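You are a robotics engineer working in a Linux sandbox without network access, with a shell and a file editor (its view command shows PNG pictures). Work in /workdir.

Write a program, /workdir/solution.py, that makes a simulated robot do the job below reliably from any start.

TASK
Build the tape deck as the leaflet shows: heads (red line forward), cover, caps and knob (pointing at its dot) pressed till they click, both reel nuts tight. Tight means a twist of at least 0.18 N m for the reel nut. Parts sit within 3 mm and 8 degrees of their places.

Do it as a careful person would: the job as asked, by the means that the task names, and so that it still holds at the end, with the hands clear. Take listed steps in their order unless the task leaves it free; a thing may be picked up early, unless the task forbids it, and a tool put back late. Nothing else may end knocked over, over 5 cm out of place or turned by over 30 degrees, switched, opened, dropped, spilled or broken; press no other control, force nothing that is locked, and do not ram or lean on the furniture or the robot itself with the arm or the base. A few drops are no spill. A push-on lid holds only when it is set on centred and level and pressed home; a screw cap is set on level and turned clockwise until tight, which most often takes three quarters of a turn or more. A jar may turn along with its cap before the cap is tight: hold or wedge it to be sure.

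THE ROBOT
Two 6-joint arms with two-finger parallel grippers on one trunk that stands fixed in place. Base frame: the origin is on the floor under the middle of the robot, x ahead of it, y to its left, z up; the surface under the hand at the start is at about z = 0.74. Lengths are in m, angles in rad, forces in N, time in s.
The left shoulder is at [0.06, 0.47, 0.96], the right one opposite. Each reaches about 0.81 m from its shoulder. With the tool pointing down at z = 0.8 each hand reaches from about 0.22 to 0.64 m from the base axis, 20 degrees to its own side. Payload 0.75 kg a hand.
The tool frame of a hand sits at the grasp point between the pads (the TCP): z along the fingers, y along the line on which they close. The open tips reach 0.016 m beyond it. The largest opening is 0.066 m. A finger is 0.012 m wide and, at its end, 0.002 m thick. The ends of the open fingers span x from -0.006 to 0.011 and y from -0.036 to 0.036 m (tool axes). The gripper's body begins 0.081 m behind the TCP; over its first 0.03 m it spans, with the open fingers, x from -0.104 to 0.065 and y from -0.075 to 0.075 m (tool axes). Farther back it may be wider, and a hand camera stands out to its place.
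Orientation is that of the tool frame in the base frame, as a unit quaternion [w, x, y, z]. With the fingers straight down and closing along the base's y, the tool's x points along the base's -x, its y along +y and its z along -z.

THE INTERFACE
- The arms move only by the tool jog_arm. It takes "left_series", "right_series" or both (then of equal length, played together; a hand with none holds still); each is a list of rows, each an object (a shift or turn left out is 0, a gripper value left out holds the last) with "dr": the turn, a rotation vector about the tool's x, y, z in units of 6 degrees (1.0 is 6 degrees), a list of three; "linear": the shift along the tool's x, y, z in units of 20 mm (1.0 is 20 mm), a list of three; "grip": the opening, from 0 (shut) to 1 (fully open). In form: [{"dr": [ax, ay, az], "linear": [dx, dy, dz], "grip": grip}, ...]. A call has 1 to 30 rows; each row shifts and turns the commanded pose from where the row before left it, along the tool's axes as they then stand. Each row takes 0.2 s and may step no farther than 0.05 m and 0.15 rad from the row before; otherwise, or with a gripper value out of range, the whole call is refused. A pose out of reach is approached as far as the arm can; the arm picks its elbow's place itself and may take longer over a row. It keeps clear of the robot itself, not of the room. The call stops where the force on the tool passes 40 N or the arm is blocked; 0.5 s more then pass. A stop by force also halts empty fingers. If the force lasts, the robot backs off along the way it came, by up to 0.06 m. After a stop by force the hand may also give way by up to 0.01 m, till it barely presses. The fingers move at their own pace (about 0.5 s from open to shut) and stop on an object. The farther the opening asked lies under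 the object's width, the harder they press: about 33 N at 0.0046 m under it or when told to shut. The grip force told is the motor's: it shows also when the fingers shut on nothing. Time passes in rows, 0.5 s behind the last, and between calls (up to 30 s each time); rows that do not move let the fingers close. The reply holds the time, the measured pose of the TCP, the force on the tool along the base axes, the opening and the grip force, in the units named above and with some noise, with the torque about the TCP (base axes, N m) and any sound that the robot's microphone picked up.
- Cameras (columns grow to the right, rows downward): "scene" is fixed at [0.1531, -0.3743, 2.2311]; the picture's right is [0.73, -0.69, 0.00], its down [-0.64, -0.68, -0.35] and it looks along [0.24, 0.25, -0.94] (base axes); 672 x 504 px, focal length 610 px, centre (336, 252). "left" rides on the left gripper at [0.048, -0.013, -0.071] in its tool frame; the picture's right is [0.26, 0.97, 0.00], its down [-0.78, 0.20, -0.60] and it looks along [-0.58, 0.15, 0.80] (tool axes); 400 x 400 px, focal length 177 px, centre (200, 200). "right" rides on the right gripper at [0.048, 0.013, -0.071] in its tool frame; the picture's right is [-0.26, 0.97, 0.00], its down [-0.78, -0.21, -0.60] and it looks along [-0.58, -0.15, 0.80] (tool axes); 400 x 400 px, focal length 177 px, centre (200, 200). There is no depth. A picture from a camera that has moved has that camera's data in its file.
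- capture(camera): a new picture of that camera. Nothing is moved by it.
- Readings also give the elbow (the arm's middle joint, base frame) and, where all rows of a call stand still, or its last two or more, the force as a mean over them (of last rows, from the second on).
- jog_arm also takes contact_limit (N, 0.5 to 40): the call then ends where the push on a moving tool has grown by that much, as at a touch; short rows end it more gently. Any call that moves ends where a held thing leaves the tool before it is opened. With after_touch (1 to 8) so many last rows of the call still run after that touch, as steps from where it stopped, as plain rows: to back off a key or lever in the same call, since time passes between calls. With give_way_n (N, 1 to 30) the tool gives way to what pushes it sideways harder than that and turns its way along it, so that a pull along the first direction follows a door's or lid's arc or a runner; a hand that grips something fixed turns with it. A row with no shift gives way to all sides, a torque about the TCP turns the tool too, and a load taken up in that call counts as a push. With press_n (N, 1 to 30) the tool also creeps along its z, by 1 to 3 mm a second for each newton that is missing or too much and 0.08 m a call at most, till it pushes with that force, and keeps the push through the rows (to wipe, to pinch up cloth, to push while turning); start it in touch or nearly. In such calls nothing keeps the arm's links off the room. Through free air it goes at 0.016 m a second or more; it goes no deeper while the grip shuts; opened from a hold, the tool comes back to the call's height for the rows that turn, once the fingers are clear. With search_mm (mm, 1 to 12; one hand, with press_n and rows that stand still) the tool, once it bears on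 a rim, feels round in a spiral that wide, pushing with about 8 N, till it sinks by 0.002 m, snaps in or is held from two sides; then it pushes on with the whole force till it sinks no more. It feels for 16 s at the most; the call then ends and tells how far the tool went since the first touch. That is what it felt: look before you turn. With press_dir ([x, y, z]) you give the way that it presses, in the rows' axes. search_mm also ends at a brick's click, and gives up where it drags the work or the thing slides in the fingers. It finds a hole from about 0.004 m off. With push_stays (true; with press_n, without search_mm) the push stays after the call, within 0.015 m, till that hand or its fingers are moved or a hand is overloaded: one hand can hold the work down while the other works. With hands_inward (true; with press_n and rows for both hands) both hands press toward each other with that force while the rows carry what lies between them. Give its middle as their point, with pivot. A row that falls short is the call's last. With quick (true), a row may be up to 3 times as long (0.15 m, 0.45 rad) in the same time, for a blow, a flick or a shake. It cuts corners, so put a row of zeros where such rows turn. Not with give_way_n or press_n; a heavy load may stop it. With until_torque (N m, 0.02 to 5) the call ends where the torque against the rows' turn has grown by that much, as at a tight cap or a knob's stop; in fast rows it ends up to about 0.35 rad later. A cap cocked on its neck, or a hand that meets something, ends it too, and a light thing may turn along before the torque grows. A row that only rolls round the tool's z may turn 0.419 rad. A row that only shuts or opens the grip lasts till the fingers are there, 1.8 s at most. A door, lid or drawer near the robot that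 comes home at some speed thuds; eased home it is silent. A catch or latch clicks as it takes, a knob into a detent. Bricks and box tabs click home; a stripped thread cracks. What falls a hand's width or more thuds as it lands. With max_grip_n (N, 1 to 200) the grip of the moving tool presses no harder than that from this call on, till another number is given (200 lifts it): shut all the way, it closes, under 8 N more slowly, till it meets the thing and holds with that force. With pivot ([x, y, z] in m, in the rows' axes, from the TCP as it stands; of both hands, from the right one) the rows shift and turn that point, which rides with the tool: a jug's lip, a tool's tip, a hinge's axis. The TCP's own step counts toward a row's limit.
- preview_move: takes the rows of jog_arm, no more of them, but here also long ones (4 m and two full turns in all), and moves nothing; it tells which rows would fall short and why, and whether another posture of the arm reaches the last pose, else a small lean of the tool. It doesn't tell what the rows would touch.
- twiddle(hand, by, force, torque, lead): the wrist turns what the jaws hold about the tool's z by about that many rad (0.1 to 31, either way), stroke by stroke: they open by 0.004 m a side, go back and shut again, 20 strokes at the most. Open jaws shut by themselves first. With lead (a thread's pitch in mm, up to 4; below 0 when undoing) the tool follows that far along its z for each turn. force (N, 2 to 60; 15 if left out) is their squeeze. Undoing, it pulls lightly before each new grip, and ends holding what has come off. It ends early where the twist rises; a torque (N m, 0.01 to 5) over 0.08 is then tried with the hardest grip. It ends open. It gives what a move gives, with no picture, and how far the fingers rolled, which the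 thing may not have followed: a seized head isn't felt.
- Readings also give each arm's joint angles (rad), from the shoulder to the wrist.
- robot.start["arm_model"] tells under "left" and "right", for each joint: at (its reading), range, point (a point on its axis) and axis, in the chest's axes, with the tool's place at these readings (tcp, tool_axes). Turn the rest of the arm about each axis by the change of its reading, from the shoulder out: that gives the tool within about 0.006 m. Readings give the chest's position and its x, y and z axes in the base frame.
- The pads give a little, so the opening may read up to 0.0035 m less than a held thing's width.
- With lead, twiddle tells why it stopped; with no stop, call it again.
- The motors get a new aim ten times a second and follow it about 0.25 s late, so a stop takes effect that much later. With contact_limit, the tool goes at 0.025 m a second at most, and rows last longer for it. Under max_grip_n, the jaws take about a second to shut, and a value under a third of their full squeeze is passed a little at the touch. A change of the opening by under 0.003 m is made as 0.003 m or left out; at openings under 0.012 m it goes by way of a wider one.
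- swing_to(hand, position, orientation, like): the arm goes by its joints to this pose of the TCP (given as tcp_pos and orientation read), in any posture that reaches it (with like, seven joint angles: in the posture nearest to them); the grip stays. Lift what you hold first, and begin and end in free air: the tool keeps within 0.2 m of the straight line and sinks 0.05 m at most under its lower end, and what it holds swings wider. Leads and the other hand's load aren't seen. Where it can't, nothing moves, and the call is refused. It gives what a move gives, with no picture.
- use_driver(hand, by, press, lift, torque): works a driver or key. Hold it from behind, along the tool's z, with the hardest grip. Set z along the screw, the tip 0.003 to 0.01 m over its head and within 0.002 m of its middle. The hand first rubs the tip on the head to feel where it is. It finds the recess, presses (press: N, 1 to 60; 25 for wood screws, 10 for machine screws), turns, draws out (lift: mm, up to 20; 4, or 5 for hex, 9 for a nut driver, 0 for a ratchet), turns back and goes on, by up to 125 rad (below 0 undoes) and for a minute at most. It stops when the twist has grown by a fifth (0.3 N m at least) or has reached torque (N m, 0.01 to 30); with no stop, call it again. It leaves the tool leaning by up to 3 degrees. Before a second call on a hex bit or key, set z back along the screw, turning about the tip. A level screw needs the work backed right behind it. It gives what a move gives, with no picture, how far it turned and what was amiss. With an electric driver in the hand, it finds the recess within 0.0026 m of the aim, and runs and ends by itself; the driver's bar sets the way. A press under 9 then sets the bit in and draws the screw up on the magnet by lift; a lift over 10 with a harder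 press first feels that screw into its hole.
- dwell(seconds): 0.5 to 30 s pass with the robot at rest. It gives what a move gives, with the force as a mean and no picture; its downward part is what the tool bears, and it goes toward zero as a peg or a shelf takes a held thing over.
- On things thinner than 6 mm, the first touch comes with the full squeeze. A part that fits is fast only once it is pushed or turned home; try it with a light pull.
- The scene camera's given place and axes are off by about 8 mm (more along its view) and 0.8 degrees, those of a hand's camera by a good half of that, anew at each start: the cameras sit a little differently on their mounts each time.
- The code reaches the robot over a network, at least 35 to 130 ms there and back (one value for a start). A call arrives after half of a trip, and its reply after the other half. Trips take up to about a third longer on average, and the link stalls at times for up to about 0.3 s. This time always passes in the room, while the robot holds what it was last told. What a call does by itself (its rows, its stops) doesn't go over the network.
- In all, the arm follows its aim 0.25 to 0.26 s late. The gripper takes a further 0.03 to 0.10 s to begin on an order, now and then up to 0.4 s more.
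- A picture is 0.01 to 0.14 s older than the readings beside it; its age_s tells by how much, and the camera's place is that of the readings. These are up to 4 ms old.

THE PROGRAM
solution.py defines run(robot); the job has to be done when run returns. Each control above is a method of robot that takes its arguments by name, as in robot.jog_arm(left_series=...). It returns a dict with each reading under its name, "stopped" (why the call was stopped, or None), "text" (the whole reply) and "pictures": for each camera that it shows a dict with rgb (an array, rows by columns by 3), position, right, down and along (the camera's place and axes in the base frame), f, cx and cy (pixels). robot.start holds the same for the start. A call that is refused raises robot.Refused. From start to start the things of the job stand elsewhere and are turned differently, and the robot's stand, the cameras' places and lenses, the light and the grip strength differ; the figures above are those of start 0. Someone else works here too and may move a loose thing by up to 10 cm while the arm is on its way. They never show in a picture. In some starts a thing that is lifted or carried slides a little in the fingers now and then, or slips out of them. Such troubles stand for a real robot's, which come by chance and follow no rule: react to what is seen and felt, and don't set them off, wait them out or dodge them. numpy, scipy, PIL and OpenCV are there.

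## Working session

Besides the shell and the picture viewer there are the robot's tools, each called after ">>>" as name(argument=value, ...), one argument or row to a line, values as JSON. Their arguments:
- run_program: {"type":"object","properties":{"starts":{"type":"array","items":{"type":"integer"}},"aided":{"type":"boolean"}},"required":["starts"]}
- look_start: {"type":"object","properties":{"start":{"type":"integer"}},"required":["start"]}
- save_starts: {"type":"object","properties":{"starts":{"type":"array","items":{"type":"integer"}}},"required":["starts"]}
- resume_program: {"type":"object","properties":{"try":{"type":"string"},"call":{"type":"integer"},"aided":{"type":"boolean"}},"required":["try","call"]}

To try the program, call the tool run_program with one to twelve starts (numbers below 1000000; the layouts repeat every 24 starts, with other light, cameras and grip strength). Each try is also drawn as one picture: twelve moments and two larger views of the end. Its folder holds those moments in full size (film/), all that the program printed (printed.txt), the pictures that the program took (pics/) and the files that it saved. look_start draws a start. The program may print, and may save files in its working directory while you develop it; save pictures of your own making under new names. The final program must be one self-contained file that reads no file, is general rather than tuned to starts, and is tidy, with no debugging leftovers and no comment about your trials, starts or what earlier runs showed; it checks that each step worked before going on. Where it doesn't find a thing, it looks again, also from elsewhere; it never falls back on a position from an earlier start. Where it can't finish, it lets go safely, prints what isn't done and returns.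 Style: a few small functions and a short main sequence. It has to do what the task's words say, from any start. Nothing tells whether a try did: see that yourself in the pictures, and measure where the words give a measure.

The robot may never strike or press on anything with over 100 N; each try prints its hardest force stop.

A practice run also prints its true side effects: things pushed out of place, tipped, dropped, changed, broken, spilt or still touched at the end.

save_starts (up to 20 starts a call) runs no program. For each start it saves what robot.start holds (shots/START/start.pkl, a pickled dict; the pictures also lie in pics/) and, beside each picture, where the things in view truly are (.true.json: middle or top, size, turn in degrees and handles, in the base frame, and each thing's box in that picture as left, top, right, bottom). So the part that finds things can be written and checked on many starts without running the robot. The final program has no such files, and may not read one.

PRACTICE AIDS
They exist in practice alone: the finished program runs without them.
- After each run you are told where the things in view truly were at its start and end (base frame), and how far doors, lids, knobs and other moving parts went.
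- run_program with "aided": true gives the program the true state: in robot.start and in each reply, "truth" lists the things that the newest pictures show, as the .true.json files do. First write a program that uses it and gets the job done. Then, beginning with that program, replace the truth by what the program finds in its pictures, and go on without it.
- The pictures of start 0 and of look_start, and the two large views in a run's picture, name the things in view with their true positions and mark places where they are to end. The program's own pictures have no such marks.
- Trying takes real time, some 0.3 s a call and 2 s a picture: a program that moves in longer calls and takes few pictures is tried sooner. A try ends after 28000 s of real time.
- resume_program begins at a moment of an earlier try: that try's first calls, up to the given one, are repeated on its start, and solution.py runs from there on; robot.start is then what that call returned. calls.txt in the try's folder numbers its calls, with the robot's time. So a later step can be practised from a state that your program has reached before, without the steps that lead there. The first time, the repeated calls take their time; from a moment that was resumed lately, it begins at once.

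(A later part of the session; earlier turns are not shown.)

```bash
cd /workdir; cat src/h_plan.py
```

```text
# ---------------------------------------------------------------- choosing grasps

HOVER = 55 * MM
SPACE = np.array([5, 2.5]) * MM     # room left beside a part by the open fingers: as a rule, and at the least
REGRASP = 2.5
AT_TIP = shift(-TIP_MIDDLE, 0, -TIP)


class Grasps:
    """Tool poses in a part's frame, each with the width that it spans and its cost; at a rim they come from the side."""

    def __init__(self, frames, widths, costs=0., at_rim=False):
        self.frames, self.widths, self.costs, self.at_rim = frames, np.broadcast_to(widths, len(frames)), costs, at_rim


def pitched_grasps(shape, sides):
    """Fingers closing along the y of each side, pitched about that line, and reaching more or less far down."""
    side, pitch, depth = grid(range(len(sides)), np.arange(-180, 180, 7.5 if shape.is_round else 10) * DEG, [-.3, .1, .4, .7])
    frames = sides[side] @ turn(EY, np.pi + pitch) @ shift(z=depth * min(shape.size[2] / 2, .01)) @ AT_TIP
    widths = shape.size[0] if shape.is_round else np.ptp(frames[:, :3, 1] @ shape.hull.T, axis=1)
    return Grasps(frames, widths, .7 - depth + 3 * (abs(frames[:, 2, 1]) > .5) * (1.7 - depth))


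def flank_grasps(kind):
    """Fingers on two opposite flanks."""
    sides = {'knob': turn(EZ, np.arange(0, 360, 15) * DEG), 'cover': shift(z=14 * MM) @ YAWS[[9, 27]]}.get(kind, YAWS[:1])
    if kind.endswith('head'):
        sides = np.r_[YAWS[::9], shift(z=-4 * MM) @ turn(EX, [np.pi / 2, -np.pi / 2])]
    return pitched_grasps(SHAPES[kind], sides)


def edge_grasps(kind):
    """Fingers on two opposite edges of a head."""
    quarters = np.radians([45, 135, 225, 315])
    return pitched_grasps(SHAPES[kind], np.r_[turn(EZ, quarters), turn(EX, quarters), turn(EY, quarters) @ YAWS[9]])


def hub_grasps(kind):
    """The fingertips in two of a reel's windows, as deep as the tape lets them, on either side of its hub."""
    depth = 2 * MM if kind == 'full reel' else 5 * MM
    spin, pitch = grid([0, np.pi], np.arange(-50, 51, 5) * DEG)
    corner = shift(x=5 * MM * np.clip(pitch / (25 * DEG), -1, 1))
    frames = shift(1.2 * depth + MM, 0, 6 * MM - depth) @ turn(EZ, spin) @ turn(EY, np.pi + pitch) @ corner @ AT_TIP
    over_spokes = -pitch * np.cos(spin)
    return Grasps(frames, 42 * MM, 6 * ramp(over_spokes, 20 * DEG, 45 * DEG))


def rim_grasps():
    """A reel's rim between the fingers, best at a spoke; they slope down towards the hub to keep the hand off the table."""
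    spin, slope, side = grid(np.arange(-60, 60, 5) * DEG, np.radians([25, 29, 33, 38]), [np.pi / 2, -np.pi / 2])
    width = 12 * MM * (1 + np.sin(slope)) / np.cos(slope)
    frames = (turn(EZ, np.pi + spin) @ shift(-63.5 * MM, 0, -6 * MM) @ turn(EY, np.pi / 2 + slope)
              @ shift(-width / 2, 0, 12 * MM) @ turn(EZ, side) @ AT_TIP)
    return Grasps(frames, width, 3 * slope + ramp(abs(spin), 5 * DEG, 20 * DEG), True)


def rim_holds():
    """How the reel lies between the fingers once it is lifted, its far side drooping a little."""
    frames = shift(-42 * MM, 0, 2 * MM) @ turn(EY, 93 * DEG) @ turn(EZ, [np.pi / 2, -np.pi / 2]) @ AT_TIP
    return Grasps(frames, 12 * MM, at_rim=True)


def fingertip_pushes():
    """The shut fingers with their lowest corner just over a point."""
    pitch, roll = grid(np.arange(-45, 46, 7.5) * DEG, np.radians([-30, -15, 0, 15, 30]))
    frames = shift(z=3 * MM) @ turn(EX, roll) @ turn(EY, np.pi + pitch) @ shift(x=4 * MM * np.sign(pitch)) @ AT_TIP
    return Grasps(frames, 0., 3 * abs(roll))


def spun(pose):
    """The turn about a round part's axis that brings its y level."""
    return turn(EZ, np.arctan2(pose[2, 1], pose[2, 0]))


def alike(kind, pose):
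    """All poses in which the part looks and works the same."""
    if not SHAPES[kind].is_round or kind == 'knob':
        return pose[None]
    if kind in REELS:
        return pose @ YAWS[::12]
    poses = pose @ spun(pose) @ YAWS
    return poses if kind in ONE_WAY_UP or pose[2, 2] > .9 else np.r_[poses, poses @ turn(EX, np.pi)]


class Reaches:
    """How the arm can get at a part in each of some poses with each of some grasps."""

    def __init__(self, arm, poses, grasps, room, slantwise=False, load=None):
        """The hand comes and goes from above or, if it may, slantwise along its fingers; load is the part's hull."""
        self.arm, self.grasps, self.poses, self.room = arm, grasps, poses, room
        size = len(poses), len(grasps.frames)
        self.cost, self.q = np.full(size, np.inf), np.zeros(size + (6,), np.float32)
        self.way, self.space = np.zeros(size + (3,), np.float32), np.zeros(size)
        steep = (poses[:, 2, :3] @ grasps.frames[:, :3, 2].T < -.42) & (abs(poses[:, 2, :3] @ grasps.frames[:, :3, 1].T) < .55)
        wrists = grasps.frames[:, :3, 3] - HAND * grasps.frames[:, :3, 2]
        near = np.array([norm(place(pose, wrists) - arm.cal[:3], axis=1) < norm(ELBOW) + FOREARM + .01 for pose in poses])
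        options = np.argwhere(near & (steep | grasps.at_rim))
        for batch in np.array_split(options, len(options) // 1000 + 1):
            for slanted_way in [True] if grasps.at_rim else [False, True][:1 + slantwise]:
                self.consider(*batch.T, slanted_way, load)

    def posture(self, tools, ways):
        """The better wrist posture for each tool pose and the way to it, with its cost."""
        q = self.arm.solve(tools)
        cost = strain(q)
        for way in [ways, EZ][:1 + self.grasps.at_rim]:
            over = self.arm.solve(frame(p=HOVER * way) @ tools)
            cost = np.maximum(cost, strain(over)) + np.where(abs(q - over).max(-1) < .7, 0, np.inf)
        return q[np.arange(len(q)), cost.argmin(1)], cost.min(1)

    def leeway(self, tools, ways, width, loads):
        """The space that the fingers have beside the part on their way; zero where something is in that way."""
        room, i, space = self.room, np.arange(len(tools)), np.zeros(len(tools))
        for height in (0, .01, .02, .035, HOVER):
            lift = frame(p=height * ways[i])
            free = room.fingers(lift @ tools[i], OPEN if height == HOVER else width + 2 * SPACE[1])
            if height in (0, HOVER):
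                free = np.minimum(free, room.clearance(lift @ tools[i], width))
            if loads is not None and height:
                free = np.minimum(free, room.above(place(lift, loads[i]), 0).min(-1))
            i = i[free > MM]
        roomy = np.min([room.fingers(frame(p=h * ways[i]) @ tools[i], width + 2 * SPACE[0], 2) for h in (0, .015)], 0) > MM
        space[i] = np.where(roomy, *SPACE)
        return space

    def consider(self, p, g, slantwise, load):
        tools = self.poses[p] @ self.grasps.frames[g]
        ways = -tools[:, :3, 2] if slantwise else np.broadcast_to(EZ, (len(p), 3))
        q, cost = self.posture(tools, ways)
        if not self.grasps.at_rim:
            gaze = angle_between(-tools[:, 2, :3], self.arm.mount()[:3, 2])
            cost += 2.4 * (1 + tools[:, 2, 2]) + 4 * abs(tools[:, 2, 1]) + .3 * gaze ** 2 + slantwise
        space = np.zeros(len(p))
        for width in np.unique(self.grasps.widths.round(4)):
            i = np.nonzero((cost < self.cost[p, g]) & (abs(self.grasps.widths[g] - width) < 1e-4))[0]
            space[i] = self.leeway(tools[i], ways[i], width, None if load is None else place(self.poses[p[i]], load))
        cost += np.select([space == SPACE[0], space > 0], [0, 1.2], np.inf)
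        cost[space > 0] += ramp(self.room.body(tools[space > 0], 6), .012, 0)
        i = cost < self.cost[p, g]
        self.cost[p[i], g[i]], self.q[p[i], g[i]], self.way[p[i], g[i]], self.space[p[i], g[i]] = cost[i], q[i], ways[i], space[i]

    def best(self, extra=0.):
        """The cheapest move, given what else each pose or grasp costs."""
        total = self.cost + extra
        return Move(self, np.unravel_index(total.argmin(), total.shape), total.min())


class Move:
    """One way for an arm to get at a part; the empty hand comes and goes along way."""

    def __init__(self, reaches, index, cost):
        self.arm, self.cost, self.pose, self.q = reaches.arm, cost, reaches.poses[index[0]].copy(), np.float64(reaches.q[index])
        self.grasp, self.width = reaches.grasps.frames[index[1]], reaches.grasps.widths[index[1]]
        self.way, self.opening = reaches.way[index], self.width + 2 * reaches.space[index]
        self.at_rim = reaches.grasps.at_rim

    def tool(self, offset=np.zeros(3)):
        return frame(p=offset) @ self.pose @ self.grasp


def cheapest(moves):
    return min(moves, key=lambda move: move.cost)


def free_places(part, room, arms, yaws):
    """Spots to put a part down, near it or within both arms' reach, and at which yaws it has room; nuts and reels stay off the deck."""
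    half = part.shape.size[:2] / 2 + 5 * MM
    x, y = grid(np.arange(room.edge, .2, .01), np.arange(-.6, .61, .01))
    spots = np.c_[x, y, np.where(over_deck(np.c_[x, y]) & (part.kind not in REELS + ('reel nut',)), 0, TABLE)]
    footprints = place(yaws, box_points(*np.c_[-half, half] / MM, (0, 0), 10))
    level = np.array([(abs(room.above(spots[:, None] + F, 2)) < MM).all(1) & (x + F[:, 0].min() > room.edge + .012)
                      for F in footprints]).T
    crowding = sum(ramp(room.above(spots[:, None] + circle(half[0] + r, 20), 2), 0, -r - .005).mean(1) for r in (.005, .02, .04))
    left, right = (np.maximum(norm(spots[:, :2] - arm.cal[:2], axis=1), .5) for arm in arms)
    distances = [norm(spots[:, :2] - part.middle[:2], axis=1), np.maximum(left, right) + over_deck(spots),
                 np.maximum(left, right + .06), np.maximum(left + .06, right), np.maximum(left, right) + ~over_deck(spots)]
    chosen = np.unique([np.where(level.any(1), d + .25 * crowding - .03 * level.mean(1), np.inf).argmin() for d in distances])
    return spots[chosen], level[chosen]


def stop_ways(part):
    """The ways in which a part may be put down between two grasps, upright first."""
    ways = rests(part.kind)
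    if part.kind.endswith('head'):
        return [ways[1], *ways[3:]]
    if part.pose[2, 2] > .9 or part.kind in REELS:
        return ways[:1]
    spin = inv(spun(part.pose)) if part.kind == 'knob' else np.eye(4)
    return ways[:1] + [lying(part.shape, turn(EY, angle) @ spin) for angle in (np.pi / 2, -np.pi / 2)]


class Plan:
    """The cheapest ways to bring a part to its goal, putting it down between grasps where one grasp won't do."""

    def __init__(self, arms, part, step, room, whim=0., finish=True):
        """With whim, chance has a say among grasps that are nearly as good as the best."""
        self.arms, self.part, self.room, self.whim, self.stops = arms, part, room, whim, None
        self.grasps = hub_grasps(part.kind) if part.kind in REELS else flank_grasps(part.kind)
        self.goals = [shift(z=h) @ step.poses for h in step.releases]
        if part.kind == 'full reel' and part.on_stand() and finish:
            self.grasps, self.goals = rim_holds(), [shift(z=h * MM) @ step.poses for h in (11.5, 12.5, 13.5)]
        self.onward = {arm: self.to_goal(arm, self.grasps, self.goals[::2])[0] for arm in arms}

    def to_goal(self, arm, grasps, goals):
        """What it costs each grasp to end at the goal or just above it, and the best move of all."""
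        options = [(Reaches(arm, poses, grasps, self.room), 250 * (poses[0, 2, 3] - goals[0][0, 2, 3])) for poses in goals]
        return np.min([r.cost.min(0) + extra for r, extra in options], 0), cheapest(r.best(extra) for r, extra in options)

    def add_stops(self):
        """Works out, for places to put the part down, what it costs to go on from them."""
        ways, yaws = stop_ways(self.part), YAWS[::2]
        spots, level = free_places(self.part, self.room, self.arms, yaws)
        self.stops = np.concatenate([frame(p=spot) @ yaws @ way for spot in spots for way in ways])
        self.cramped = np.where(np.repeat(level, len(ways), 0), 0, np.inf).reshape(-1, 1)
        costs = {arm: Reaches(arm, self.stops, self.grasps, self.room).cost + self.cramped for arm in self.arms}
        for _ in range(3):
            self.after = REGRASP + np.min([(costs[a] + self.grasps.costs + self.onward[a]).min(1) for a in self.arms], 0)
            if len(self.goals[0]) > 1:
                upright = self.after.reshape(-1, len(yaws))[::len(ways)]
                upright[:] = upright.min(1, keepdims=True)
            for arm in self.arms:
                self.onward[arm] = np.minimum(self.onward[arm], (costs[arm] + self.after[:, None]).min(0))

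    def first_move(self):
        part, grasps = self.part, rim_grasps() if self.grasps.at_rim else self.grasps
        loose = part.shape.hull if part.middle[2] < TRAY + 2 * MM else None
        reaches = [Reaches(arm, alike(part.kind, part.pose), grasps, self.room, loose is not None, loose) for arm in self.arms]
        chance = self.whim * RANDOM.random(reaches[0].cost.shape) ** .1
        while True:
            move = cheapest(r.best(grasps.costs + chance + np.resize(self.onward[r.arm], len(grasps.frames))) for r in reaches)
            if self.stops is not None or grasps.at_rim or move.cost < 2 + REGRASP:
                break
            self.add_stops()
        return move

    def edge_move(self):
        """The best grasp for putting aside a head whose flanks are out of reach."""
        part, grasps, moves = self.part, edge_grasps(self.part.kind), []
        for arm in self.arms:
            onward = (Reaches(arm, self.stops, grasps, self.room).cost + self.cramped + self.after[:, None]).min(0)
            reaches = Reaches(arm, part.pose[None], grasps, self.room, True, part.shape.hull)
            moves.append(reaches.best(grasps.costs + onward + self.whim * RANDOM.random(len(onward))))
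        return cheapest(moves)

    def to_stop(self, arm, held):
        if self.stops is None:
            self.add_stops()
        after = np.minimum(self.after, 30)[:, None] + self.cramped
        return cheapest(Reaches(arm, shift(z=h) @ self.stops, held, self.room).best(after + 250 * h) for h in (0, 1.5 * MM, 3 * MM))

    def next_move(self, move, finish=True):
        """Where to take the part that is held as in that move, and whether that is its goal."""
        held = Grasps(move.grasp[None], move.width, at_rim=move.at_rim)
        final = best = self.to_goal(move.arm, held, self.goals)[1]
        if not held.at_rim and (final.cost > 2 + REGRASP or self.stops is not None or not finish):
            best = cheapest([self.to_stop(move.arm, held)] + [final] * finish)
        if np.isinf(best.cost):
            raise Trouble(f'no place for the {self.part.kind}')
        return best, best is final


def touch_moves(arms, part, room, whim, offsets):
    """The cheapest ways to set the shut fingertips down at each of some offsets from the middle of a part's top."""
    pushes, moves = fingertip_pushes(), []
    for arm, spot in product(arms, np.r_[part.middle[:2], part.top()] + offsets):
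        reaches = Reaches(arm, frame(p=spot) @ YAWS, pushes, room, len(offsets) > 1)
        cost = reaches.cost + pushes.costs
        order = np.argsort(cost + whim * RANDOM.random(cost.shape), axis=None)[:min(40, np.isfinite(cost).sum())]
        moves += [Move(reaches, index, cost[index]) for index in zip(*np.unravel_index(order, cost.shape))]
    if not moves:
        raise Unreachable('there is no way to get at it')
    return moves


def drag_touches(plan, whole_room):
    """Ways to set the shut fingertips on a part, or down beside it."""
    part = plan.part
    moves = touch_moves(plan.arms, part, plan.room, 5, np.r_[[[0, 0, 0]], circle(.22 * part.shape.size[0], 8)])
    hull, around = place(part.pose, part.shape.hull) - part.middle, circle(1, 24)
    for gap in (.012, .024):
        spots = around * ((around @ hull.T).max(1)[:, None] + gap) + (2 * MM - np.ptp(hull[:, 2])) * EZ
        with suppress(Unreachable):
            moves += touch_moves(plan.arms, part, whole_room, 5, spots)
    return moves


def run_up(part, move, ways):
    """How far the fingertips go along each of some ways before they meet the part."""
    return np.maximum((ways @ (place(part.pose, part.shape.hull) - move.pose[:3, 3]).T).min(-1) - 5 * MM, 0)


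def drag_costs(plan, move, offsets):
    """What it costs to shift the part by each offset from one touch: best from behind it, worst from its middle, where it may tip."""
    part, room, ways = plan.part, plan.room, unit(offsets[:, 0])
    costs, spot = np.full(offsets.shape[:2], np.inf), move.pose[:3, 3] - part.middle
    i = (ways @ spot < MM) & (abs(np.cross(ways, spot)[:, 2]) < .23 * part.shape.size[0])
    tools = frame(p=offsets[i] + (ways[i] * run_up(part, move, ways[i])[:, None])[:, None]) @ move.tool()
    free = ((room.fingers(tools, 0) > 2 * MM) & (room.body(tools) > 7 * MM)
            & (abs(move.arm.solve(tools) - move.q).max(-1) < .8).any(-1))
    cost = move.cost + 6 * ramp(room.body(tools, 6), .025, .005) + 3 * ramp(ways[i] @ spot, -4 * MM, 0)[:, None] + 3 * (spot[2] > 0)
    costs[i] = np.where(free, cost, np.inf)
    return costs


def best_drag(plan, whole_room, whim):
    """A touch, and a free shift of the part from there that makes it easiest to grasp; with whim, chance has a say."""
    part, room, offsets = plan.part, plan.room, circle(1, 24)[:, None] * np.arange(1, 16)[:, None] * .01
    moves, middles = drag_touches(plan, whole_room), part.middle + offsets
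    open_ground = ((room.above(offsets[:, :, None] + place(part.pose, .7 * part.shape.hull), 0) > 0).all(-1)
                   & (room.above(middles + .03 * unit(offsets), 0) < .03) & (middles[..., 0] > room.edge + .04))
    costs = np.maximum.accumulate(np.where(open_ground, [drag_costs(plan, move, offsets) for move in moves], np.inf), 2)[..., 2::3]
    possible = np.isfinite(costs).any(0)
    ends, costs = offsets[:, 2::3][possible], costs[:, possible]
    if not len(ends):
        raise Unreachable('it is hemmed in')
    poses = np.concatenate(frame(p=ends)[:, None] @ alike(part.kind, part.pose)[::3])
    ease = sum(np.exp(-(Reaches(arm, poses, plan.grasps, room).cost + plan.onward[arm]) / 2) for arm in plan.arms)
    ease = ease.reshape(len(ends), -1).sum(1)
    if ease.any():
        worth = np.log(ease + 1e-30) - 15 * norm(ends, axis=1) - .5 * costs.min(0)
    else:
        worth = .5 * norm(ends, axis=1) - norm(part.middle + ends - moves[0].arm.cal[:3], axis=1)
    best = np.argmax(worth + whim * RANDOM.random(len(ends)))
    return moves[np.argmin(costs[:, best] + whim * RANDOM.random(len(moves)))], ends[best]


def turning_move(arms, poses, room):
    """The cheapest grasp on the knob that can follow it through all these poses."""
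    grasps, moves = flank_grasps('knob'), []
    for reaches in (Reaches(arm, poses, grasps, room) for arm in arms):
        smooth = abs(np.diff(reaches.q, axis=0)).max((0, 2)) < .3
        first = (np.arange(len(poses)) == 0)[:, None]
        moves.append(reaches.best(np.where(first & smooth, reaches.cost.max(0) + grasps.costs, np.inf)))
    if np.isinf(cheapest(moves).cost):
        raise Trouble('no way to turn the knob')
    return cheapest(moves)


def pulling_move(arm, spindle, room):
    """The cheapest grasp low on a spindle, best with one finger before it and one behind it."""
    grasps, poses = flank_grasps('spindle'), frame(p=np.r_[spindle, 15] * MM) @ YAWS
    move = Reaches(arm, poses, grasps, room).best(3 * grasps.costs + 5 * abs(poses[:, :1, 0]))
    if np.isinf(move.cost):
        raise Unreachable('no way to slide the deck')
    return move


def screw_stroke(arms, pose, room):
    """The longest clockwise sweep round a nut, as the move that begins it and the joint angles along it."""
    grasps, options = flank_grasps('reel nut'), []
    poses = pose @ YAWS[::-1]
    for arm in arms:
        reaches = Reaches(arm, poses, grasps, room)
        for first, g in np.argwhere(np.isfinite(reaches.cost)):
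            turns = (first + np.arange(13)) % len(poses)
            q, cost = reaches.q[turns, g], reaches.cost[turns, g]
            steps = np.argmin(np.r_[np.isfinite(cost[1:]) & (abs(np.diff(q, axis=0)).max(1) < .45), False])
            if steps:
                options.append((cost[:steps + 1].mean() + grasps.costs[g] + 20 / steps, reaches, (first, g), steps))
    if not options:
        raise Trouble('no way to turn the nut')
    cost, reaches, index, steps = min(options, key=lambda option: option[0])
    return Move(reaches, index, cost), steps * 10 * DEG
```

```bash
cd /workdir; sed -n 1,340p src/j_job.py
```

```text
# ---------------------------------------------------------------- keeping track of the parts

SURVEY = [(.15, .1, .33), (-.19, .06, .28), (-.14, .28, .27), (-.12, .48, .27), (.02, .38, .27), (.16, .46, .27), (.14, .26, .27)]


def slanted(azimuth, slope=.8):
    return np.array([slope * np.cos(azimuth), slope * np.sin(azimuth), -1])


class Bench:
    """The two arms and all that is known about the things before them."""

    def __init__(self, robot):
        """The pose self.home is where the deck stood at first; self.slid tells whether the hands have moved it."""
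        self.parts, self.mirages, self.dragged, self.heard = [], [], [], []
        self.home, self.slid = np.eye(4), False
        self.arms = Arm(robot, 'left', self.heard), Arm(robot, 'right', self.heard)

    def room(self, without=None, more=()):
        return room_of([p for p in self.parts if p is not without], more, TABLE_EDGE + self.home[0, 3])

    def clock(self):
        return max(arm.reply['clock'] for arm in self.arms)

    def other(self, arm):
        return self.arms[arm is self.arms[0]]

    def use(self, arm, room):
        """Opens this arm's hand and gets the other arm out of its way."""
        self.other(arm).park(room)
        arm.grip(OPEN)

    def nearest_arm(self, spot):
        return min(self.arms, key=lambda arm: norm(arm.cal[:3] - spot))

    def look(self, views, room, arm=None):
        """Pictures for those of the views (target, distance, direction) that an arm can get."""
        pictures = []
        for target, distance, direction in views:
            looker = arm or self.nearest_arm(target)
            self.use(looker, room)
            try:
                looker.travel(looker.aim_camera(target, distance, room, direction), room)
                pictures.append(looker.snap())
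            except Trouble as trouble:
                print(f'One view is left out: {trouble}.')
        if not pictures:
            raise Trouble('no view of that place')
        return pictures

    def survey(self):
        """Calibrates both arms at the deck and finds the things around it."""
        (left, right), room = self.arms, Room(DECK + UNSEEN)
        of_deck, of_table = [], []
        for arm in (right, left):
            self.use(arm, room)
            of_deck += learn_arm(arm, room)
            if arm is right:
                left.guess_deck(right.shoulder - right.cal[:3])
            of_table += self.look([(np.array([x, -y * arm.side, TABLE]), far, -EZ) for x, y, far in SURVEY], room, arm)
        self.parts.append(find_leaflet(of_deck + of_table))
        of_deck.clear()
        take_stock(of_table, self.parts)
        for kind in missing(self.parts, LARGE):
            self.seek(kind)

    def follow_deck(self):
        """Moves the frame along with the deck; returns whether that had been shifted."""
        picture, = self.look([(np.zeros(3), .36, -EZ)], self.room())
        arm, before = picture.arm, picture.arm.cal
        for jump in (np.zeros(3), spot_deck(picture)):
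            arm.cal = before - np.r_[jump, np.zeros(15)]
            doubt = np.diag(np.r_[.03, .03, 1e-6, 1e-6, 1e-6, .1, [1e-6] * 12] ** 2)
            fit, = calibrate(arm, [picture], (arm.cal, doubt), (20, 16, 12, 8, 5, 3, 3))
            change, arm.cal = twist(arm.cal[:6]) @ inv(twist(before[:6])), before
            say('deck', '%.2f' % fit, untwist(change) * 1e3)
            if fit > .6:
                break
        if fit < .6 or abs(place(change, PLATE_CORNERS) - PLATE_CORNERS).max() < 1.8 * MM:
            return False
        for arm in self.arms:
            arm.cal = np.r_[untwist(change @ twist(arm.cal[:6])), arm.cal[6:]]
        for part in (p for p in self.parts if p.middle[2] < 0 or not over_deck(p.middle)):
            part.pose = change @ part.pose
        self.home = change @ self.home
        say('home', untwist(self.home) * 1e3)
        return True

    def close_views(self, spot, size, sides):
        """Views of a spot from so many sides, as seen from the nearest arm; None is from above."""
        arm = self.nearest_arm(spot)
        outward = np.arctan2(*(spot - arm.cal[:3])[1::-1])
        return [(spot, .14 + .3 * size, -EZ if side is None else slanted(outward + side * arm.side)) for side in sides]

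    def inspect(self, suspect):
        """Looks at a part from close by, puts the records right, and returns what truly lies there, if anything."""
        sides = (.9, -.9, 2.6, None) if suspect.kind.endswith(('head', 'cover')) else (.9, -.9, None)
        room, self.parts = self.room(), [p for p in self.parts if p is not suspect]
        pictures = self.look(self.close_views(suspect.middle, suspect.shape.scale, sides), room)
        part = identify(suspect.kind, pictures, suspect.middle, self.parts)
        say('inspected', suspect.kind, suspect.middle * 1e3, '->', part.kind, part.middle * 1e3, 'up', part.pose[2, :3], 'score %.2f' % part.score)
        note(inspected=part.kind, pose=part.pose, score=part.score, views=[p.n for p in pictures])
        faint = part.kind == 'spacer' or norm(part.middle - suspect.middle) < 3 * MM
        known = any(p.fitted and p.kind == part.kind and p.overlaps(part) for p in self.parts)
        if part.score < SURE * (.75 if faint else 1) or known or not possible(part.middle, self.parts):
            return None
        part.checked = True
        self.keep(part)
        return part

    def keep(self, part):
        for new in [part, part.stand()] if part.on_stand() else [part]:
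            self.parts = [p for p in self.parts if p.fitted or not p.overlaps(new)] + [new]

    def forget(self, part):
        self.parts = [p for p in self.parts if p is not part]
        self.mirages.append(part)

    def search_views(self, near):
        """Ever wider sets of views for seeking a part."""
        if near is not None:
            yield [(near, .24, direction) for direction in (slanted(1.2, .5), slanted(-1.2, .5), -EZ)]
        yield [(np.r_[reel.middle[:2], TABLE] - .045 * slanted(a, 1) * [1, 1, 0], .2, slanted(a, 1.2))
               for reel in self.parts if reel.on_stand() for a in (-1.8, -.6, .6, 1.8)] or [(np.zeros(3), .25, -EZ)]
        for azimuth in (.8, -.8, 2.4):
            yield [(np.array([x, side * y, TABLE]), .85 * far, slanted(side * azimuth, .5))
                   for side in (1, -1) for x, y, far in SURVEY + [(0, .05, .3), (.05, .6, .3)]]

    def seek(self, kind, near=None):
        """Looks again from other places and sides till no part of that kind is missing."""
        mirages = list(self.mirages)
        for effort, views in enumerate(self.search_views(near)):
            if not missing(self.parts, [kind]):
                return
            known = [p for p in self.parts if effort < 3 or p.checked or p.kind not in SMALL]
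            suspects = Overview(self.look(views, self.room()), known, True).sightings(kind, all_ways(kind))
            say('seek', kind, len(views), *['%s %.2f' % (np.int32(s.middle * 1e3), s.score) for s in suspects[:6]])
            for suspect in [s for s in suspects if not any(s.overlaps(m) for m in mirages)][:4]:
                mirages.append(suspect)
                with suppress(Trouble):
                    if missing(self.parts, [kind]):
                        self.inspect(suspect)

    def find(self, kind, near):
        """A loose part of that kind, the one nearest to a point, as it lies now."""
        for _ in range(4):
            loose = [p for p in self.parts if p.kind == kind and not p.fitted]
            suspect = min(loose, key=lambda p: norm(p.middle - near), default=None)
            part = suspect and self.inspect(suspect)
            if part and part.kind == kind:
                return part
            self.seek(kind, suspect and suspect.middle)
        raise Failure(f'no {kind} is to be found within reach')

    def examine(self, part, step):
        """Whether the part is at a step's place; if so, its record tells how it sits there."""
        shape, spot = part.shape, step.goal[:3, 3]
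        if norm(part.middle[:2] - spot[:2]) > .02:
            return False
        starts = shift(z=np.linspace(-8 * MM * (step.kind == 'reel nut'), step.slide, 12)) @ step.goal
        if step.kind in REELS:
            starts = np.concatenate(starts[:, None] @ YAWS[:12])
        yaw = .15 if len(alike(step.kind, step.goal)) < len(YAWS) else 0
        for _ in range(2):
            pictures = self.look(self.close_views(spot, shape.scale, (.9, -.9)), self.room())
            pose, score = search(shape, pictures, starts, [MM, MM, 2 * MM, 0, 0, yaw])
            pose, aside = orient(step.kind, pose, pictures), norm(pose[:2, 3] - spot[:2])
            say('examined', step.kind, untwist(inv(step.goal) @ pose) * np.repeat([1e3, 1 / DEG], 3), 'score %.2f' % score)
            note(examined=step.kind, pose=pose, score=score, views=[p.n for p in pictures])
            if (score > LIKELY and aside < 2 * MM) or not self.follow_deck():
                break
        there = score > LIKELY / 2 and aside < 4 * MM
        if there:
            part.pose = pose
        return there


# ---------------------------------------------------------------- handling one part

def approach(move, hull):
    """Brings the open fingers from hovering to either side of the part, unless they come down on something."""
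    arm = move.arm
    arm.grip(move.opening)
    tip = place(move.tool(), [TIP_MIDDLE, 0, TIP])
    clear = move.tool(move.way * (((place(move.pose, hull) - tip) @ move.way).max() + 3 * MM))
    arm.line(clear)
    arm.settle(clear)
    for _ in range(3):
        if (arm.tool() - move.tool())[:3, 3] @ move.way > 1.5 * MM and arm.force @ move.way < 10:
            arm.line(move.tool(), step=.005)
    say('at grasp, miss in tool', untwist(inv(move.tool()) @ arm.tool()) * 1e3)


def withdraw(move):
    move.arm.grip(move.opening)
    move.arm.line(frame(p=HOVER * move.way) @ move.arm.tool())


def gauge(part, move, trust=False):
    """Corrects the grasp by a picture of the part in the fingers; returns whether the part sat otherwise."""
    def cost(poses):
        return surprise(poses, expected, spread[:3] / 2, .08)
    picture, expected, spread = move.arm.snap().from_hand(), inv(move.grasp), np.array([3 * MM, .3 * MM, 3 * MM, 0, .15, 0])
    swung = frame(turn(EY, np.arange(20, 341, 20) * DEG)[:, :3, :3] @ expected[:3, :3], expected[:3, 3])
    seen, score = max((search(part.shape, [picture], starts, spread, 1000, cost=cost) for starts in (expected[None], swung)),
                      key=lambda found: found[1] - cost(found[0][None])[0])
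    seen = orient(part.kind, seen, [picture]) if part.kind == 'knob' else seen
    slid = norm(seen[:3, 3] - expected[:3, 3]) > 3.5 * MM or angle_between(seen[:3, :3].T, expected[:3, :3].T).max() > 7 * DEG
    say('gauge %.2f' % score, 'was %.2f' % agreement(part.shape, expected[None], picture, 2)[0], 'shift', (seen - expected)[:3, 3] * 1e3, 'turn', untwist(seen @ inv(expected))[3:] / DEG, 'SLID' * int(slid), 'w %.1f' % (move.arm.width * 1e3))
    note(gauge=part.kind, inside=expected, seen=seen, score=score)
    if slid or trust:
        move.grasp = inv(seen)
    elif part.kind == 'knob':
        move.grasp = inv(frame(seen[:3, :3], expected[:3, 3]))
    move.arm.load = place(inv(move.grasp), part.shape.hull)
    return slid


def pick(bench, part, move):
    """Grasps and lifts the part; the move's grasp then tells how it is held."""
    arm, room = move.arm, bench.room()
    bench.use(arm, room)
    arm.travel(arm.nearest(move.tool(HOVER * move.way), move.q), room)
    spin = 0 if len(alike(part.kind, part.pose)) == len(YAWS) and abs(part.pose[2, 2]) > .99 else .03
    pose, score = search(part.shape, [arm.snap()], move.pose[None], [2 * MM, 2 * MM, 0, 0, 0, spin])
    say('hover', part.kind, 'score %.2f' % score, 'moved', (pose - move.pose)[:3, 3] * 1e3)
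    if score < min(LIKELY, .6 * part.score):
        raise Trouble('it is no longer where it was')
    part.pose = move.pose = pose
    approach(move, part.shape.hull)
    if part.kind == 'full reel' and not move.at_rim:
        arm.press(4, 4)
    arm.grip(0)
    say('gripped', '%.1f of %.1f' % (arm.width * 1e3, move.width * 1e3), 'miss in tool', untwist(inv(move.tool()) @ arm.tool()) * 1e3)
    inside, width = inv(move.grasp), move.width
    inside[[0, 2], 3] = place(inv(arm.tool()), part.middle)[[0, 2]]
    if move.at_rim:
        holds = rim_holds()
        inside, width = inv(holds.frames[np.argmax(holds.frames[:, 2, 1] * move.grasp[2, 1])]), holds.widths[0]
    if not width - 5.5 * MM < arm.width < move.width + 4 * MM:
        withdraw(move)
        raise Trouble('the fingers did not close on it properly')
    move.grasp, move.width = inv(inside), width
    arm.opening, arm.load = width, place(inside, part.shape.hull)


def offset_of(move):
    """How far the held part is from the move's place."""
    return (move.arm.tool() @ inv(move.grasp) - move.pose)[:3, 3]


def line_up(part, move, height, aside=np.zeros(3)):
    """Holds the part steady at that height over the move's place."""
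    goal = move.tool(height * EZ + aside)
    move.arm.line(goal)
    ok = move.arm.settle(goal, point=place(inv(move.tool()), move.pose[:3, 3] - EZ * part.shape.size[2] / 2))
    say('lined up', ok, (move.arm.tool() @ inv(move.grasp) - move.pose)[:3, 3] * 1e3)


def set_down(part, move):
    line_up(part, move, 4 * MM)
    move.arm.line(move.tool(-1.5 * MM * EZ), step=.005)
    say('set down', (move.arm.tool() @ inv(move.grasp) - move.pose)[:3, 3] * 1e3)
    part.pose = move.pose
    withdraw(move)


def leave(part, move, step):
    part.pose = step.goal
    withdraw(move)


def insert(part, move, step):
    """Feels the part into its place, pushes it home and lets go.

    One that has slid off to the side is set on anew, but for the long cover, which would swing round in the fingers.
    """
    arm, release = move.arm, move.pose[2, 3] - step.goal[2, 3]
    move.pose[2, 3] = step.goal[2, 3]
    for reach, sunk in ((4, 3), (4, 2), (7, 2), (10, 2)):
        line_up(part, move, step.slide + 5 * MM)
        arm.press(10 if step.clicks else 4, search_mm=reach)
        say('searched', arm.clicked, (arm.tool() @ inv(move.grasp) - move.pose)[:3, 3] * 1e3, arm.reply['stopped'] and 'sank')
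        centred = norm(offset_of(move)[:2]) < (reach + 1.5) * MM
        if centred and not arm.clicked and offset_of(move)[2] < step.slide - sunk * MM:
            if step.clicks:
                arm.bear_down(28)
            elif offset_of(move)[2] > release + 2 * MM:
                arm.press(4, 12)
            say('pressed', arm.clicked, (arm.tool() @ inv(move.grasp) - move.pose)[:3, 3] * 1e3, arm.reply[arm.name + '_force'])
        if arm.clicked or part.kind == 'cover' or (centred and offset_of(move)[2] < max(step.slide - 4 * MM, 4.5 * MM)):
            return leave(part, move, step)
        arm.rise(max(.02, step.slide + .012 - offset_of(move)[2]))
        gauge(part, move, trust=True)
    raise Trouble('it does not go in')


PECKS = np.r_[[[0, 0, 0]], circle(1.5, 5), circle(3, 8)] * MM


def thread_on(nut, move, step):
    """Sets the nut on the spindle's end, first well off centre, then round the middle till it sinks lower or is held fast."""
    arm, move.pose[2, 3], heights = move.arm, step.goal[2, 3], []
    for aside in np.r_[[7 * MM * unit(move.tool()[:3, 1] * [1, 1, 0])], PECKS]:
        line_up(nut, move, 7 * MM, aside)
        arm.press(5, 6)
        heights.append(offset_of(move)[2])
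        say('pecked', aside * 1e3, (arm.tool() @ inv(move.grasp) - move.pose)[:3, 3] * 1e3, arm.reply[arm.name + '_force'])
        if heights[-1] < max(heights) - 1.25 * MM:
            return leave(nut, move, step)
        arm.rise(12 * MM, contact_limit=10)
        say('pulled', '%.1f' % ((offset_of(move)[2] - heights[-1]) * 1e3), arm.reply[arm.name + '_force'], arm.reply['stopped'] and 'stopped')
        if offset_of(move)[2] < heights[-1] + 2.5 * MM:
            return leave(nut, move, step)
    raise Trouble('it does not take the thread')


def watch(bench, reel, move):
    """Where the other arm sees the lower mouth of the held reel's bore."""
    holder, watcher = move.arm, bench.other(move.arm)
    expected, room = holder.tool() @ inv(move.grasp), bench.room(reel, holder.outlines())
    outward, pictures = np.arctan2(*(expected[:3, 3] - watcher.cal[:3])[1::-1]), []
    watcher.grip(OPEN)
    for side in (1, -1):
        watcher.travel(watcher.aim_camera(expected[:3, 3], .2, room, slanted(outward + side, .5)), room)
        pictures.append(watcher.snap())
    pose, score = search(reel.shape, pictures, expected @ YAWS[:12], [4 * MM, 4 * MM, 4 * MM, .1, .1, .1], 3000, 14)
    say('watched %.2f' % score, 'off expected', (pose - expected)[:3, 3] * 1e3, 'off goal', (pose - move.pose)[:3, 3] * 1e3, 'up', pose[:3, 2])
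    note(watched=reel.kind, pose=pose, score=score, views=[p.n for p in pictures])
    if score < LIKELY:
        raise Trouble('it is not to be seen in the fingers')
    return place(pose, -6 * MM * EZ)


def slip_on(bench, reel, move, step):
    """Lowers the reel on to its spindle while the other arm watches, for it gives way too easily to be felt in."""
    arm, release = move.arm, move.pose[2, 3] - step.goal[2, 3]
    move.pose[2, 3], move.opening = step.goal[2, 3], move.width + 2 * SPACE[1]
```

```bash
cd /workdir; sed -n 340,668p src/j_job.py; cat src/i_steps.py
```

```text
    move.pose[2, 3], move.opening = step.goal[2, 3], move.width + 2 * SPACE[1]
    for attempt in range(6):
        line_up(reel, move, step.slide + 9 * MM)
        inside = inv(move.grasp)
        inside[:3, 3] = place(inv(arm.tool()), watch(bench, reel, move)) + 6 * MM * inside[:3, 2]
        move.grasp = inv(inside)
        line_up(reel, move, step.slide + 3 * MM)
        arm.line(move.tool((step.slide - 3 * MM) * EZ), step=2 * MM)
        swirl = np.r_[circle(1 + .5 * attempt, 8), circle(2 + .5 * attempt, 8), [[0, 0, 0], [0, 0, -4]]] * MM
        arm.follow([arm.nearest(move.tool(offset + (step.slide - 3 * MM) * EZ)) for offset in swirl])
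        mouth = watch(bench, reel, move) + 6 * MM * EZ - step.goal[:3, 3]
        if norm(mouth[:2]) < 2.5 * MM and mouth[2] < step.slide - 2.5 * MM:
            bench.other(arm).park(bench.room(reel, arm.outlines()))
            arm.line(move.tool(release * EZ), step=3 * MM)
            reel.pose = step.goal
            return withdraw(move)
    raise Trouble('it does not go on')


def deliver(bench, part, plan, move, step, finish=True):
    """Carries the held part to its goal or to a stop on the way."""
    arm = move.arm
    for _ in range(3):
        move, final = plan.next_move(move, finish)
        say('next', final, move.pose[:3, 3] * 1e3, 'up', move.pose[2, :3], 'tool z', move.tool()[:3, 2], 'cost %.1f' % move.cost)
        arm.travel(arm.nearest(move.tool(HOVER * EZ), move.q), plan.room)
        if move.at_rim or not gauge(part, move):
            break
    if move.at_rim:
        slip_on(bench, part, move, step)
    elif not final:
        set_down(part, move)
    elif part.kind == 'reel nut':
        thread_on(part, move, step)
    else:
        insert(part, move, step)


def let_go(arm, room):
    """Lowers what the hand still holds till it is borne and leaves it there; backs a low hand out of harm's way."""
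    with suppress(Trouble):
        if arm.load is not None:
            arm.rise(-max(room.clearance(arm.tool(), arm.opening, arm.load), 0), contact_limit=10)
    with suppress(Trouble):
        arm.grip(max(arm.opening, arm.width + 2 * SPACE[1]))
    for retreat in (arm.tool() @ shift(z=-HOVER), shift(z=HOVER) @ arm.tool()):
        with suppress(Trouble):
            if room.clearance(arm.tool(), arm.opening) < .015:
                arm.line(retreat)


def poise(bench, move):
    """Brings the shut fingertips to just short of where the move has them."""
    arm, room, clear = move.arm, bench.room(), move.tool(3 * MM * move.way)
    bench.use(arm, room)
    arm.travel(arm.nearest(move.tool(HOVER * move.way), move.q), room)
    arm.grip(0)
    arm.line(clear)
    arm.settle(clear, 1.5 * MM)


def draw_along(arm, offset):
    """Presses the fingertips on what is under them and draws it along, bit by bit; returns how far they went."""
    arm.press(3, 5)
    start, way = arm.tool(), unit(offset)
    gone = np.zeros(3)
    for _ in range(12):
        ahead = frame(p=way * min(gone @ way + .028, norm(offset) + .012)) @ start
        arm.line(ahead, step=.004, press_n=5, press_dir=(-start[2, :3]).tolist())
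        gone = place(arm.tool(), TIP * EZ) - place(start, TIP * EZ)
        say('dragged', gone * 1e3, arm.reply[arm.name + '_force'], arm.reply[arm.name + '_ft_torque'])
        if gone @ way > norm(offset) - 5 * MM or gone[2] < -5 * MM:
            break
    arm.ease_off()
    return gone


def drag(bench, part, plan):
    """Brings a part that cannot be grasped into the open, with the shut fingertips behind it or on its top."""
    in_vain = sum(norm(spot - part.middle) < .015 for spot in bench.dragged)
    move, offset = best_drag(plan, bench.room(), 3 * in_vain)
    bench.dragged.append(part.middle.copy())
    say('drag', move.arm.name, 'tool z', move.tool()[:3, 2], 'x', move.tool()[:3, 0], 'at', (move.pose[:3, 3] - part.middle) * 1e3, 'by', offset * 1e3, 'cost %.1f' % move.cost)
    poise(bench, move)
    if move.pose[2, 3] > part.middle[2]:
        offset = draw_along(move.arm, offset)
    else:
        move.arm.line(move.tool())
        move.arm.line(move.tool(offset + unit(offset) * run_up(part, move, unit(offset))), step=.004)
        say('shoved', (move.arm.tool() - move.tool())[:3, 3] * 1e3, move.arm.force)
    move.arm.line(frame(p=HOVER * move.way) @ move.arm.tool())
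    part.pose = shift(*offset[:2]) @ part.pose
    bench.follow_deck()


def haul(moves, distance):
    """Both hands draw what they hold that far along x, no harder than it takes, and bear some of its weight."""
    way, gone, risen = np.sign(distance) * EX, [0., 0.], 0.
    slope = unit(way + .55 * EZ)
    forces = np.array([16 * slope] * 2)
    while gone[-1] < abs(distance) - 3 * MM and risen < .012 and (len(gone) < 20 or gone[-1] > gone[-12] + MM):
        for move, force in zip(moves, forces):
            felt, stretch = move.arm.pull(move.tool(gone[-1] * way), force)
            more = min(3 - (gone[-1] - gone[-2]) / MM, 32 - norm(felt), 400 * (.077 - stretch))
            force += .5 * (felt + norm(felt) * slope) + more * slope
            say('hauled', move.arm.name, '%.0f N %.0f mm' % (norm(force), stretch * 1e3), (move.arm.tool() - move.tool())[:3, 3] * 1e3, felt, move.arm.lag * 1e3)
        shifts = np.array([(move.arm.tool() - move.tool())[:3, 3] for move in moves])
        gone, risen = gone + [shifts.mean(0) @ way], shifts[:, 2].max()
    for move in moves:
        move.arm.pull(move.arm.tool(), np.zeros(3))


def slide_deck(bench, distance):
    """Slides the heavy deck that far back or forward, with one hand at each spindle; returns whether it has moved."""
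    room, bench.slid = bench.room(more=[block((-140, 140), (-6, 6), 400)]), True
    moves = [pulling_move(arm, spindle, room) for arm, spindle in zip(bench.arms, SPINDLES)]
    for arm in bench.arms:
        bench.use(arm, bench.room())
    for move in moves:
        say('pull with', move.arm.name, 'tool z', move.tool()[:3, 2], 'y', move.tool()[:3, 1], 'cost %.1f' % move.cost)
        move.arm.travel(move.arm.nearest(move.tool(HOVER * EZ), move.q), room)
        approach(move, SHAPES['spindle'].hull)
        move.arm.grip(0)
        if move.arm.width < 4 * MM:
            raise Trouble('the fingers have missed a spindle')
    try:
        haul(moves, distance)
    except Trouble:
        for arm in bench.arms:
            arm.lag = SAG
    for move in moves:
        withdraw(move)
    return bench.follow_deck()


def uncover(bench, part, reel, step):
    """Puts aside the reel that a part lies under; if it was fitted, the part is put aside too and the reel fitted again."""
    fitted, reel.fitted, refit = reel.fitted, False, next(s for s in STEPS if s.kind == reel.kind)
    try:
        for thing, its_step in ((reel, refit), (part, step))[:1 + fitted]:
            carry(bench, bench.find(thing.kind, thing.middle), its_step, 0, finish=False)
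    except Trouble as trouble:
        recover(bench, part.kind, trouble)
    if fitted:
        do_step(bench, refit)


def make_room(bench, part, plan, step):
    """Frees a part that cannot be grasped: the deck close before it is moved, or it is drawn out, or a reel over it is taken away."""
    over = [p for p in bench.parts if p.kind in REELS and p.middle[2] > part.top()
            and norm((p.middle - part.middle)[:2]) < (.069 if p.fitted else .095)]
    in_line = [p for p in bench.parts if abs(p.middle[1]) < PLATE[1] + .03 and p.middle[2] < 0]
    leeway = -PLATE[0] - bench.room().edge - .01 - max([.01] + [p.shape.size[0] for p in in_line if p.middle[0] < 0])
    behind, spindles_free = part in in_line and part.middle[0] > PLATE[0], step.goal[0, 3] < 0
    with suppress(Unreachable):
        if behind and spindles_free and leeway > .01 and slide_deck(bench, -min(leeway, .03)):
            return
    try:
        drag(bench, part, plan)
    except Unreachable:
        if not over:
            raise
        uncover(bench, part, over[0], step)


def carry(bench, part, step, whim, finish=True):
    """Takes the part one grasp further towards its goal, or only puts it aside."""
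    plan = Plan(bench.arms, part, step, bench.room(part), whim, finish)
    move = plan.first_move()
    if np.isinf(move.cost) and part.kind.endswith('head'):
        move, finish = plan.edge_move(), False
        say('by its edges')
    arm = move.arm
    bench.heard.clear()
    if np.isinf(move.cost):
        return make_room(bench, part, plan, step)
    say('move', arm.name, 'tool z', move.tool()[:3, 2], 'x', move.tool()[:3, 0], 'way', move.way, 'cost %.1f' % move.cost)
    pick(bench, part, move)
    try:
        arm.line(frame(p=HOVER * (EZ if move.at_rim else move.way)) @ arm.tool())
        if not move.at_rim:
            gauge(part, move)
        deliver(bench, part, plan, move, step, finish)
    except Trouble:
        if arm.load is not None and not move.at_rim:
            with suppress(Trouble):
                arm.rise(.02)
                deliver(bench, part, plan, move, step, finish=False)
        spot = place(arm.tool() @ inv(move.grasp), [0, 0, 0])
        part.pose = shift(*spot[:2], floors(part.kind, spot, [])[-1]) @ rests(part.kind)[0]
        raise


def push_home(bench, part, step, whim):
    """Presses with the shut fingers on the part's top, beside the post if one stands out of it."""
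    moves = touch_moves(bench.arms, part, bench.room(part), whim, [0 * EZ] if step.clicks else circle(.38 * part.shape.size[0], 8))
    move = min(moves, key=lambda move: move.cost + whim * RANDOM.random())
    poise(bench, move)
    move.arm.press(3, 5)
    move.arm.bear_down(30 if step.clicks else 8)
    say('pushed home', move.arm.clicked, (move.arm.tool() - move.tool())[:3, 3] * 1e3, move.arm.reply[move.arm.name + '_force'])
    move.arm.rise(HOVER)


def take_hold(bench, part, move):
    """Brings the open fingers to either side of a part that is to be turned."""
    bench.use(move.arm, bench.room())
    move.arm.travel(move.arm.nearest(move.tool(HOVER * EZ), move.q), bench.room())
    approach(move, part.shape.hull)


def point_knob(bench, knob, step):
    """Turns the seated knob towards its dot."""
    angle = np.clip(untwist(step.goal @ inv(knob.pose))[5], -.5, .5)
    poses = knob.pose @ turn(EZ, np.linspace(0, angle, 8))
    move = turning_move(bench.arms, poses, bench.room(knob))
    take_hold(bench, knob, move)
    move.arm.grip(0)
    move.arm.follow([move.arm.nearest(pose @ move.grasp) for pose in poses[1:]])
    say('pointed', angle / DEG)
    withdraw(move)


def tighten(bench, nut):
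    """Turns the nut clockwise, stroke by stroke; returns whether it has resisted twice running."""
    move, sweep = screw_stroke(bench.arms, shift(*nut.middle[:2], NUT_TIGHT + 6 * MM), bench.room(nut))
    arm, resisted = move.arm, 0
    move.opening += 6 * MM
    say('stroke', arm.name, 'sweep %.0f' % (sweep / DEG), 'tool z', move.tool()[:3, 2], 'cost %.1f' % move.cost)
    take_hold(bench, nut, move)
    path = [move.q]
    for angle in np.arange(4 * DEG, sweep, 4 * DEG):
        path.append(arm.nearest(move.pose @ turn(EZ, -angle) @ move.grasp, path[-1]))
    for _ in range(int(45 / sweep)):
        arm.grip(0)
        if arm.width < nut.shape.size[0] - 6 * MM:
            break
        start = arm.tool()
        stopped = arm.follow(path[1:], until_torque=.3)['stopped']
        say('turned', untwist(arm.tool() @ inv(start))[3:] / DEG, 'tip', place(arm.tool(), [TIP_MIDDLE, 0, TIP]) * 1e3, 'w %.1f' % (arm.width * 1e3), arm.reply[arm.name + '_force'], arm.reply[arm.name + '_ft_torque'], stopped)
        arm.grip(move.opening)
        resisted = resisted + 1 if stopped else 0
        if resisted == 2:
            break
        arm.follow(path[np.argmin(abs(np.array(path) - arm.q).sum(1)):0:-2] + path[:1])
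        if norm(arm.tool()[:3, 3] - move.tool()[:3, 3]) > 2.5 * MM:
            arm.line(move.tool())
    withdraw(move)
    return resisted == 2


# ---------------------------------------------------------------- the job

PATIENCE = 1500     # seconds that one part may take


def recover(bench, thing, trouble):
    print(f'Trouble with the {thing}: {trouble}.')
    say('TROUBLE', trouble)
    for arm in bench.arms:
        let_go(arm, bench.room())
    with suppress(Trouble):
        bench.follow_deck()


def put_back(bench):
    """Slides the deck back if it has been drawn forward."""
    for _ in range(5):
        try:
            if bench.slid and bench.home[0, 3] > .018:
                slide_deck(bench, min(bench.home[0, 3] - .008, .04))
        except Trouble as trouble:
            recover(bench, 'deck', trouble)
    bench.slid = False


def do_step(bench, step):
    """Brings a part to the step's place, in as many grasps as it takes, and makes it sit right down, click or hold tight."""
    part, setbacks, pushes, tight = None, [], 0, step.kind != 'reel nut'
    deadline = bench.clock() + PATIENCE
    for _ in range(30):
        if bench.clock() > deadline:
            break
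        try:
            if not (part and bench.examine(part, step)):
                part, pushes = bench.find(step.kind, part.middle if part else step.goal[:3, 3]), 0
                carry(bench, part, step, len(setbacks))
            elif (bench.arms[0].clicked if step.clicks else tight) and part.middle[2] < step.home + (2 + .5 * pushes) * MM:
                if step.kind != 'knob' or step.askew(part.pose) < 4 * DEG:
                    part.fitted = part.checked = True
                    return put_back(bench)
                point_knob(bench, part, step)
            elif pushes < step.pushes(part.pose):
                pushes += 1
                if step.kind == 'reel nut':
                    tight = tighten(bench, part)
                else:
                    push_home(bench, part, step, pushes - 1)
            elif step.kind == 'reel nut' or bench.arms[0].clicked:
                break
            else:
                pushes = 0
                carry(bench, part, step, len(setbacks) + 1)
        except Trouble as trouble:
            recover(bench, step.kind, trouble)
            setbacks.append(type(trouble))
            if setbacks[-3:] == [Unreachable] * 3 and not pushes:
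                bench.forget(part)
                part = None
    raise Failure(f'the {step.kind} does not go home')


def run(robot):
    bench, steps = Bench(robot), list(STEPS)
    try:
        bench.survey()
        while steps:
            do_step(bench, steps[0])
            print(f'The {steps.pop(0).kind} is fitted.')
    except Exception as trouble:
        print(f'Stopped: {trouble}. Not fitted: {", ".join(step.kind for step in steps)}.')
    for arm in bench.arms:
        with suppress(Trouble, robot.Refused):
            let_go(arm, bench.room())
    with suppress(robot.Refused):
        put_back(bench)
    for arm in bench.arms:
        with suppress(Trouble, robot.Refused):
            arm.park(bench.room())


# ---------------------------------------------------------------- the leaflet's steps

POSTS = GUIDE_POSTS + [PINCH_POST]
COVER_SEAT, NUT_TIGHT = (-67.3, 12.6), 37 * MM


class Step:
    """A kind of part, the place of its middle, how far it slides into that place (all mm), and whether it clicks."""

    def __init__(self, kind, spot, height, slide, clicks=False):
        self.kind, self.goal, self.slide, self.clicks = kind, frame(p=np.r_[spot, height] * MM), slide * MM, clicks
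        self.poses = self.goal @ YAWS if kind in REELS else alike(kind, self.goal)
        self.home = NUT_TIGHT if kind == 'reel nut' else height * MM
        self.releases = np.array([-2.5, 0, 2.5] if clicks else [0, 1.5, 3] if slide < 20 else [0, 2.5, 5, 7.5]) * MM

    def askew(self, pose):
        """By what angle a part at this place is turned from how it belongs."""
        return angle_between(self.poses[:, :3, 0], pose[:3, 0]).min()

    def pushes(self, pose):
        """How often it is worth pushing on a part at this place before it is taken up again."""
        stuck = self.kind == 'cover' and pose[2, 3] > self.home + 4 * MM
        return 0 if self.askew(pose) > 6 * DEG else 1 if stuck else 4


STEPS = ([Step(kind, socket, 20, 8, True) for kind, socket in zip(('erase head', 'record head', 'play head'), SOCKETS)]
         + [Step('cover', COVER_SEAT, 17.5, 10, True), Step('knob', KNOB_SHAFT, 10, 10.5, True)]
         + [Step('spacer', post, 5, 33) for post in POSTS]
         + [Step(kind, post, 17, 23) for kind, post in zip(('guide roller', 'guide roller', 'pinch roller'), POSTS)]
         + [Step('cap', post, 30.5, 9, True) for post in POSTS]
         + [Step('reel table', spindle, 8, 37) for spindle in SPINDLES]
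         + [Step(kind, spindle, 22, 21) for kind, spindle in zip(REELS, SPINDLES)]
         + [Step('reel nut', spindle, 44, 2.5) for spindle in SPINDLES])
```

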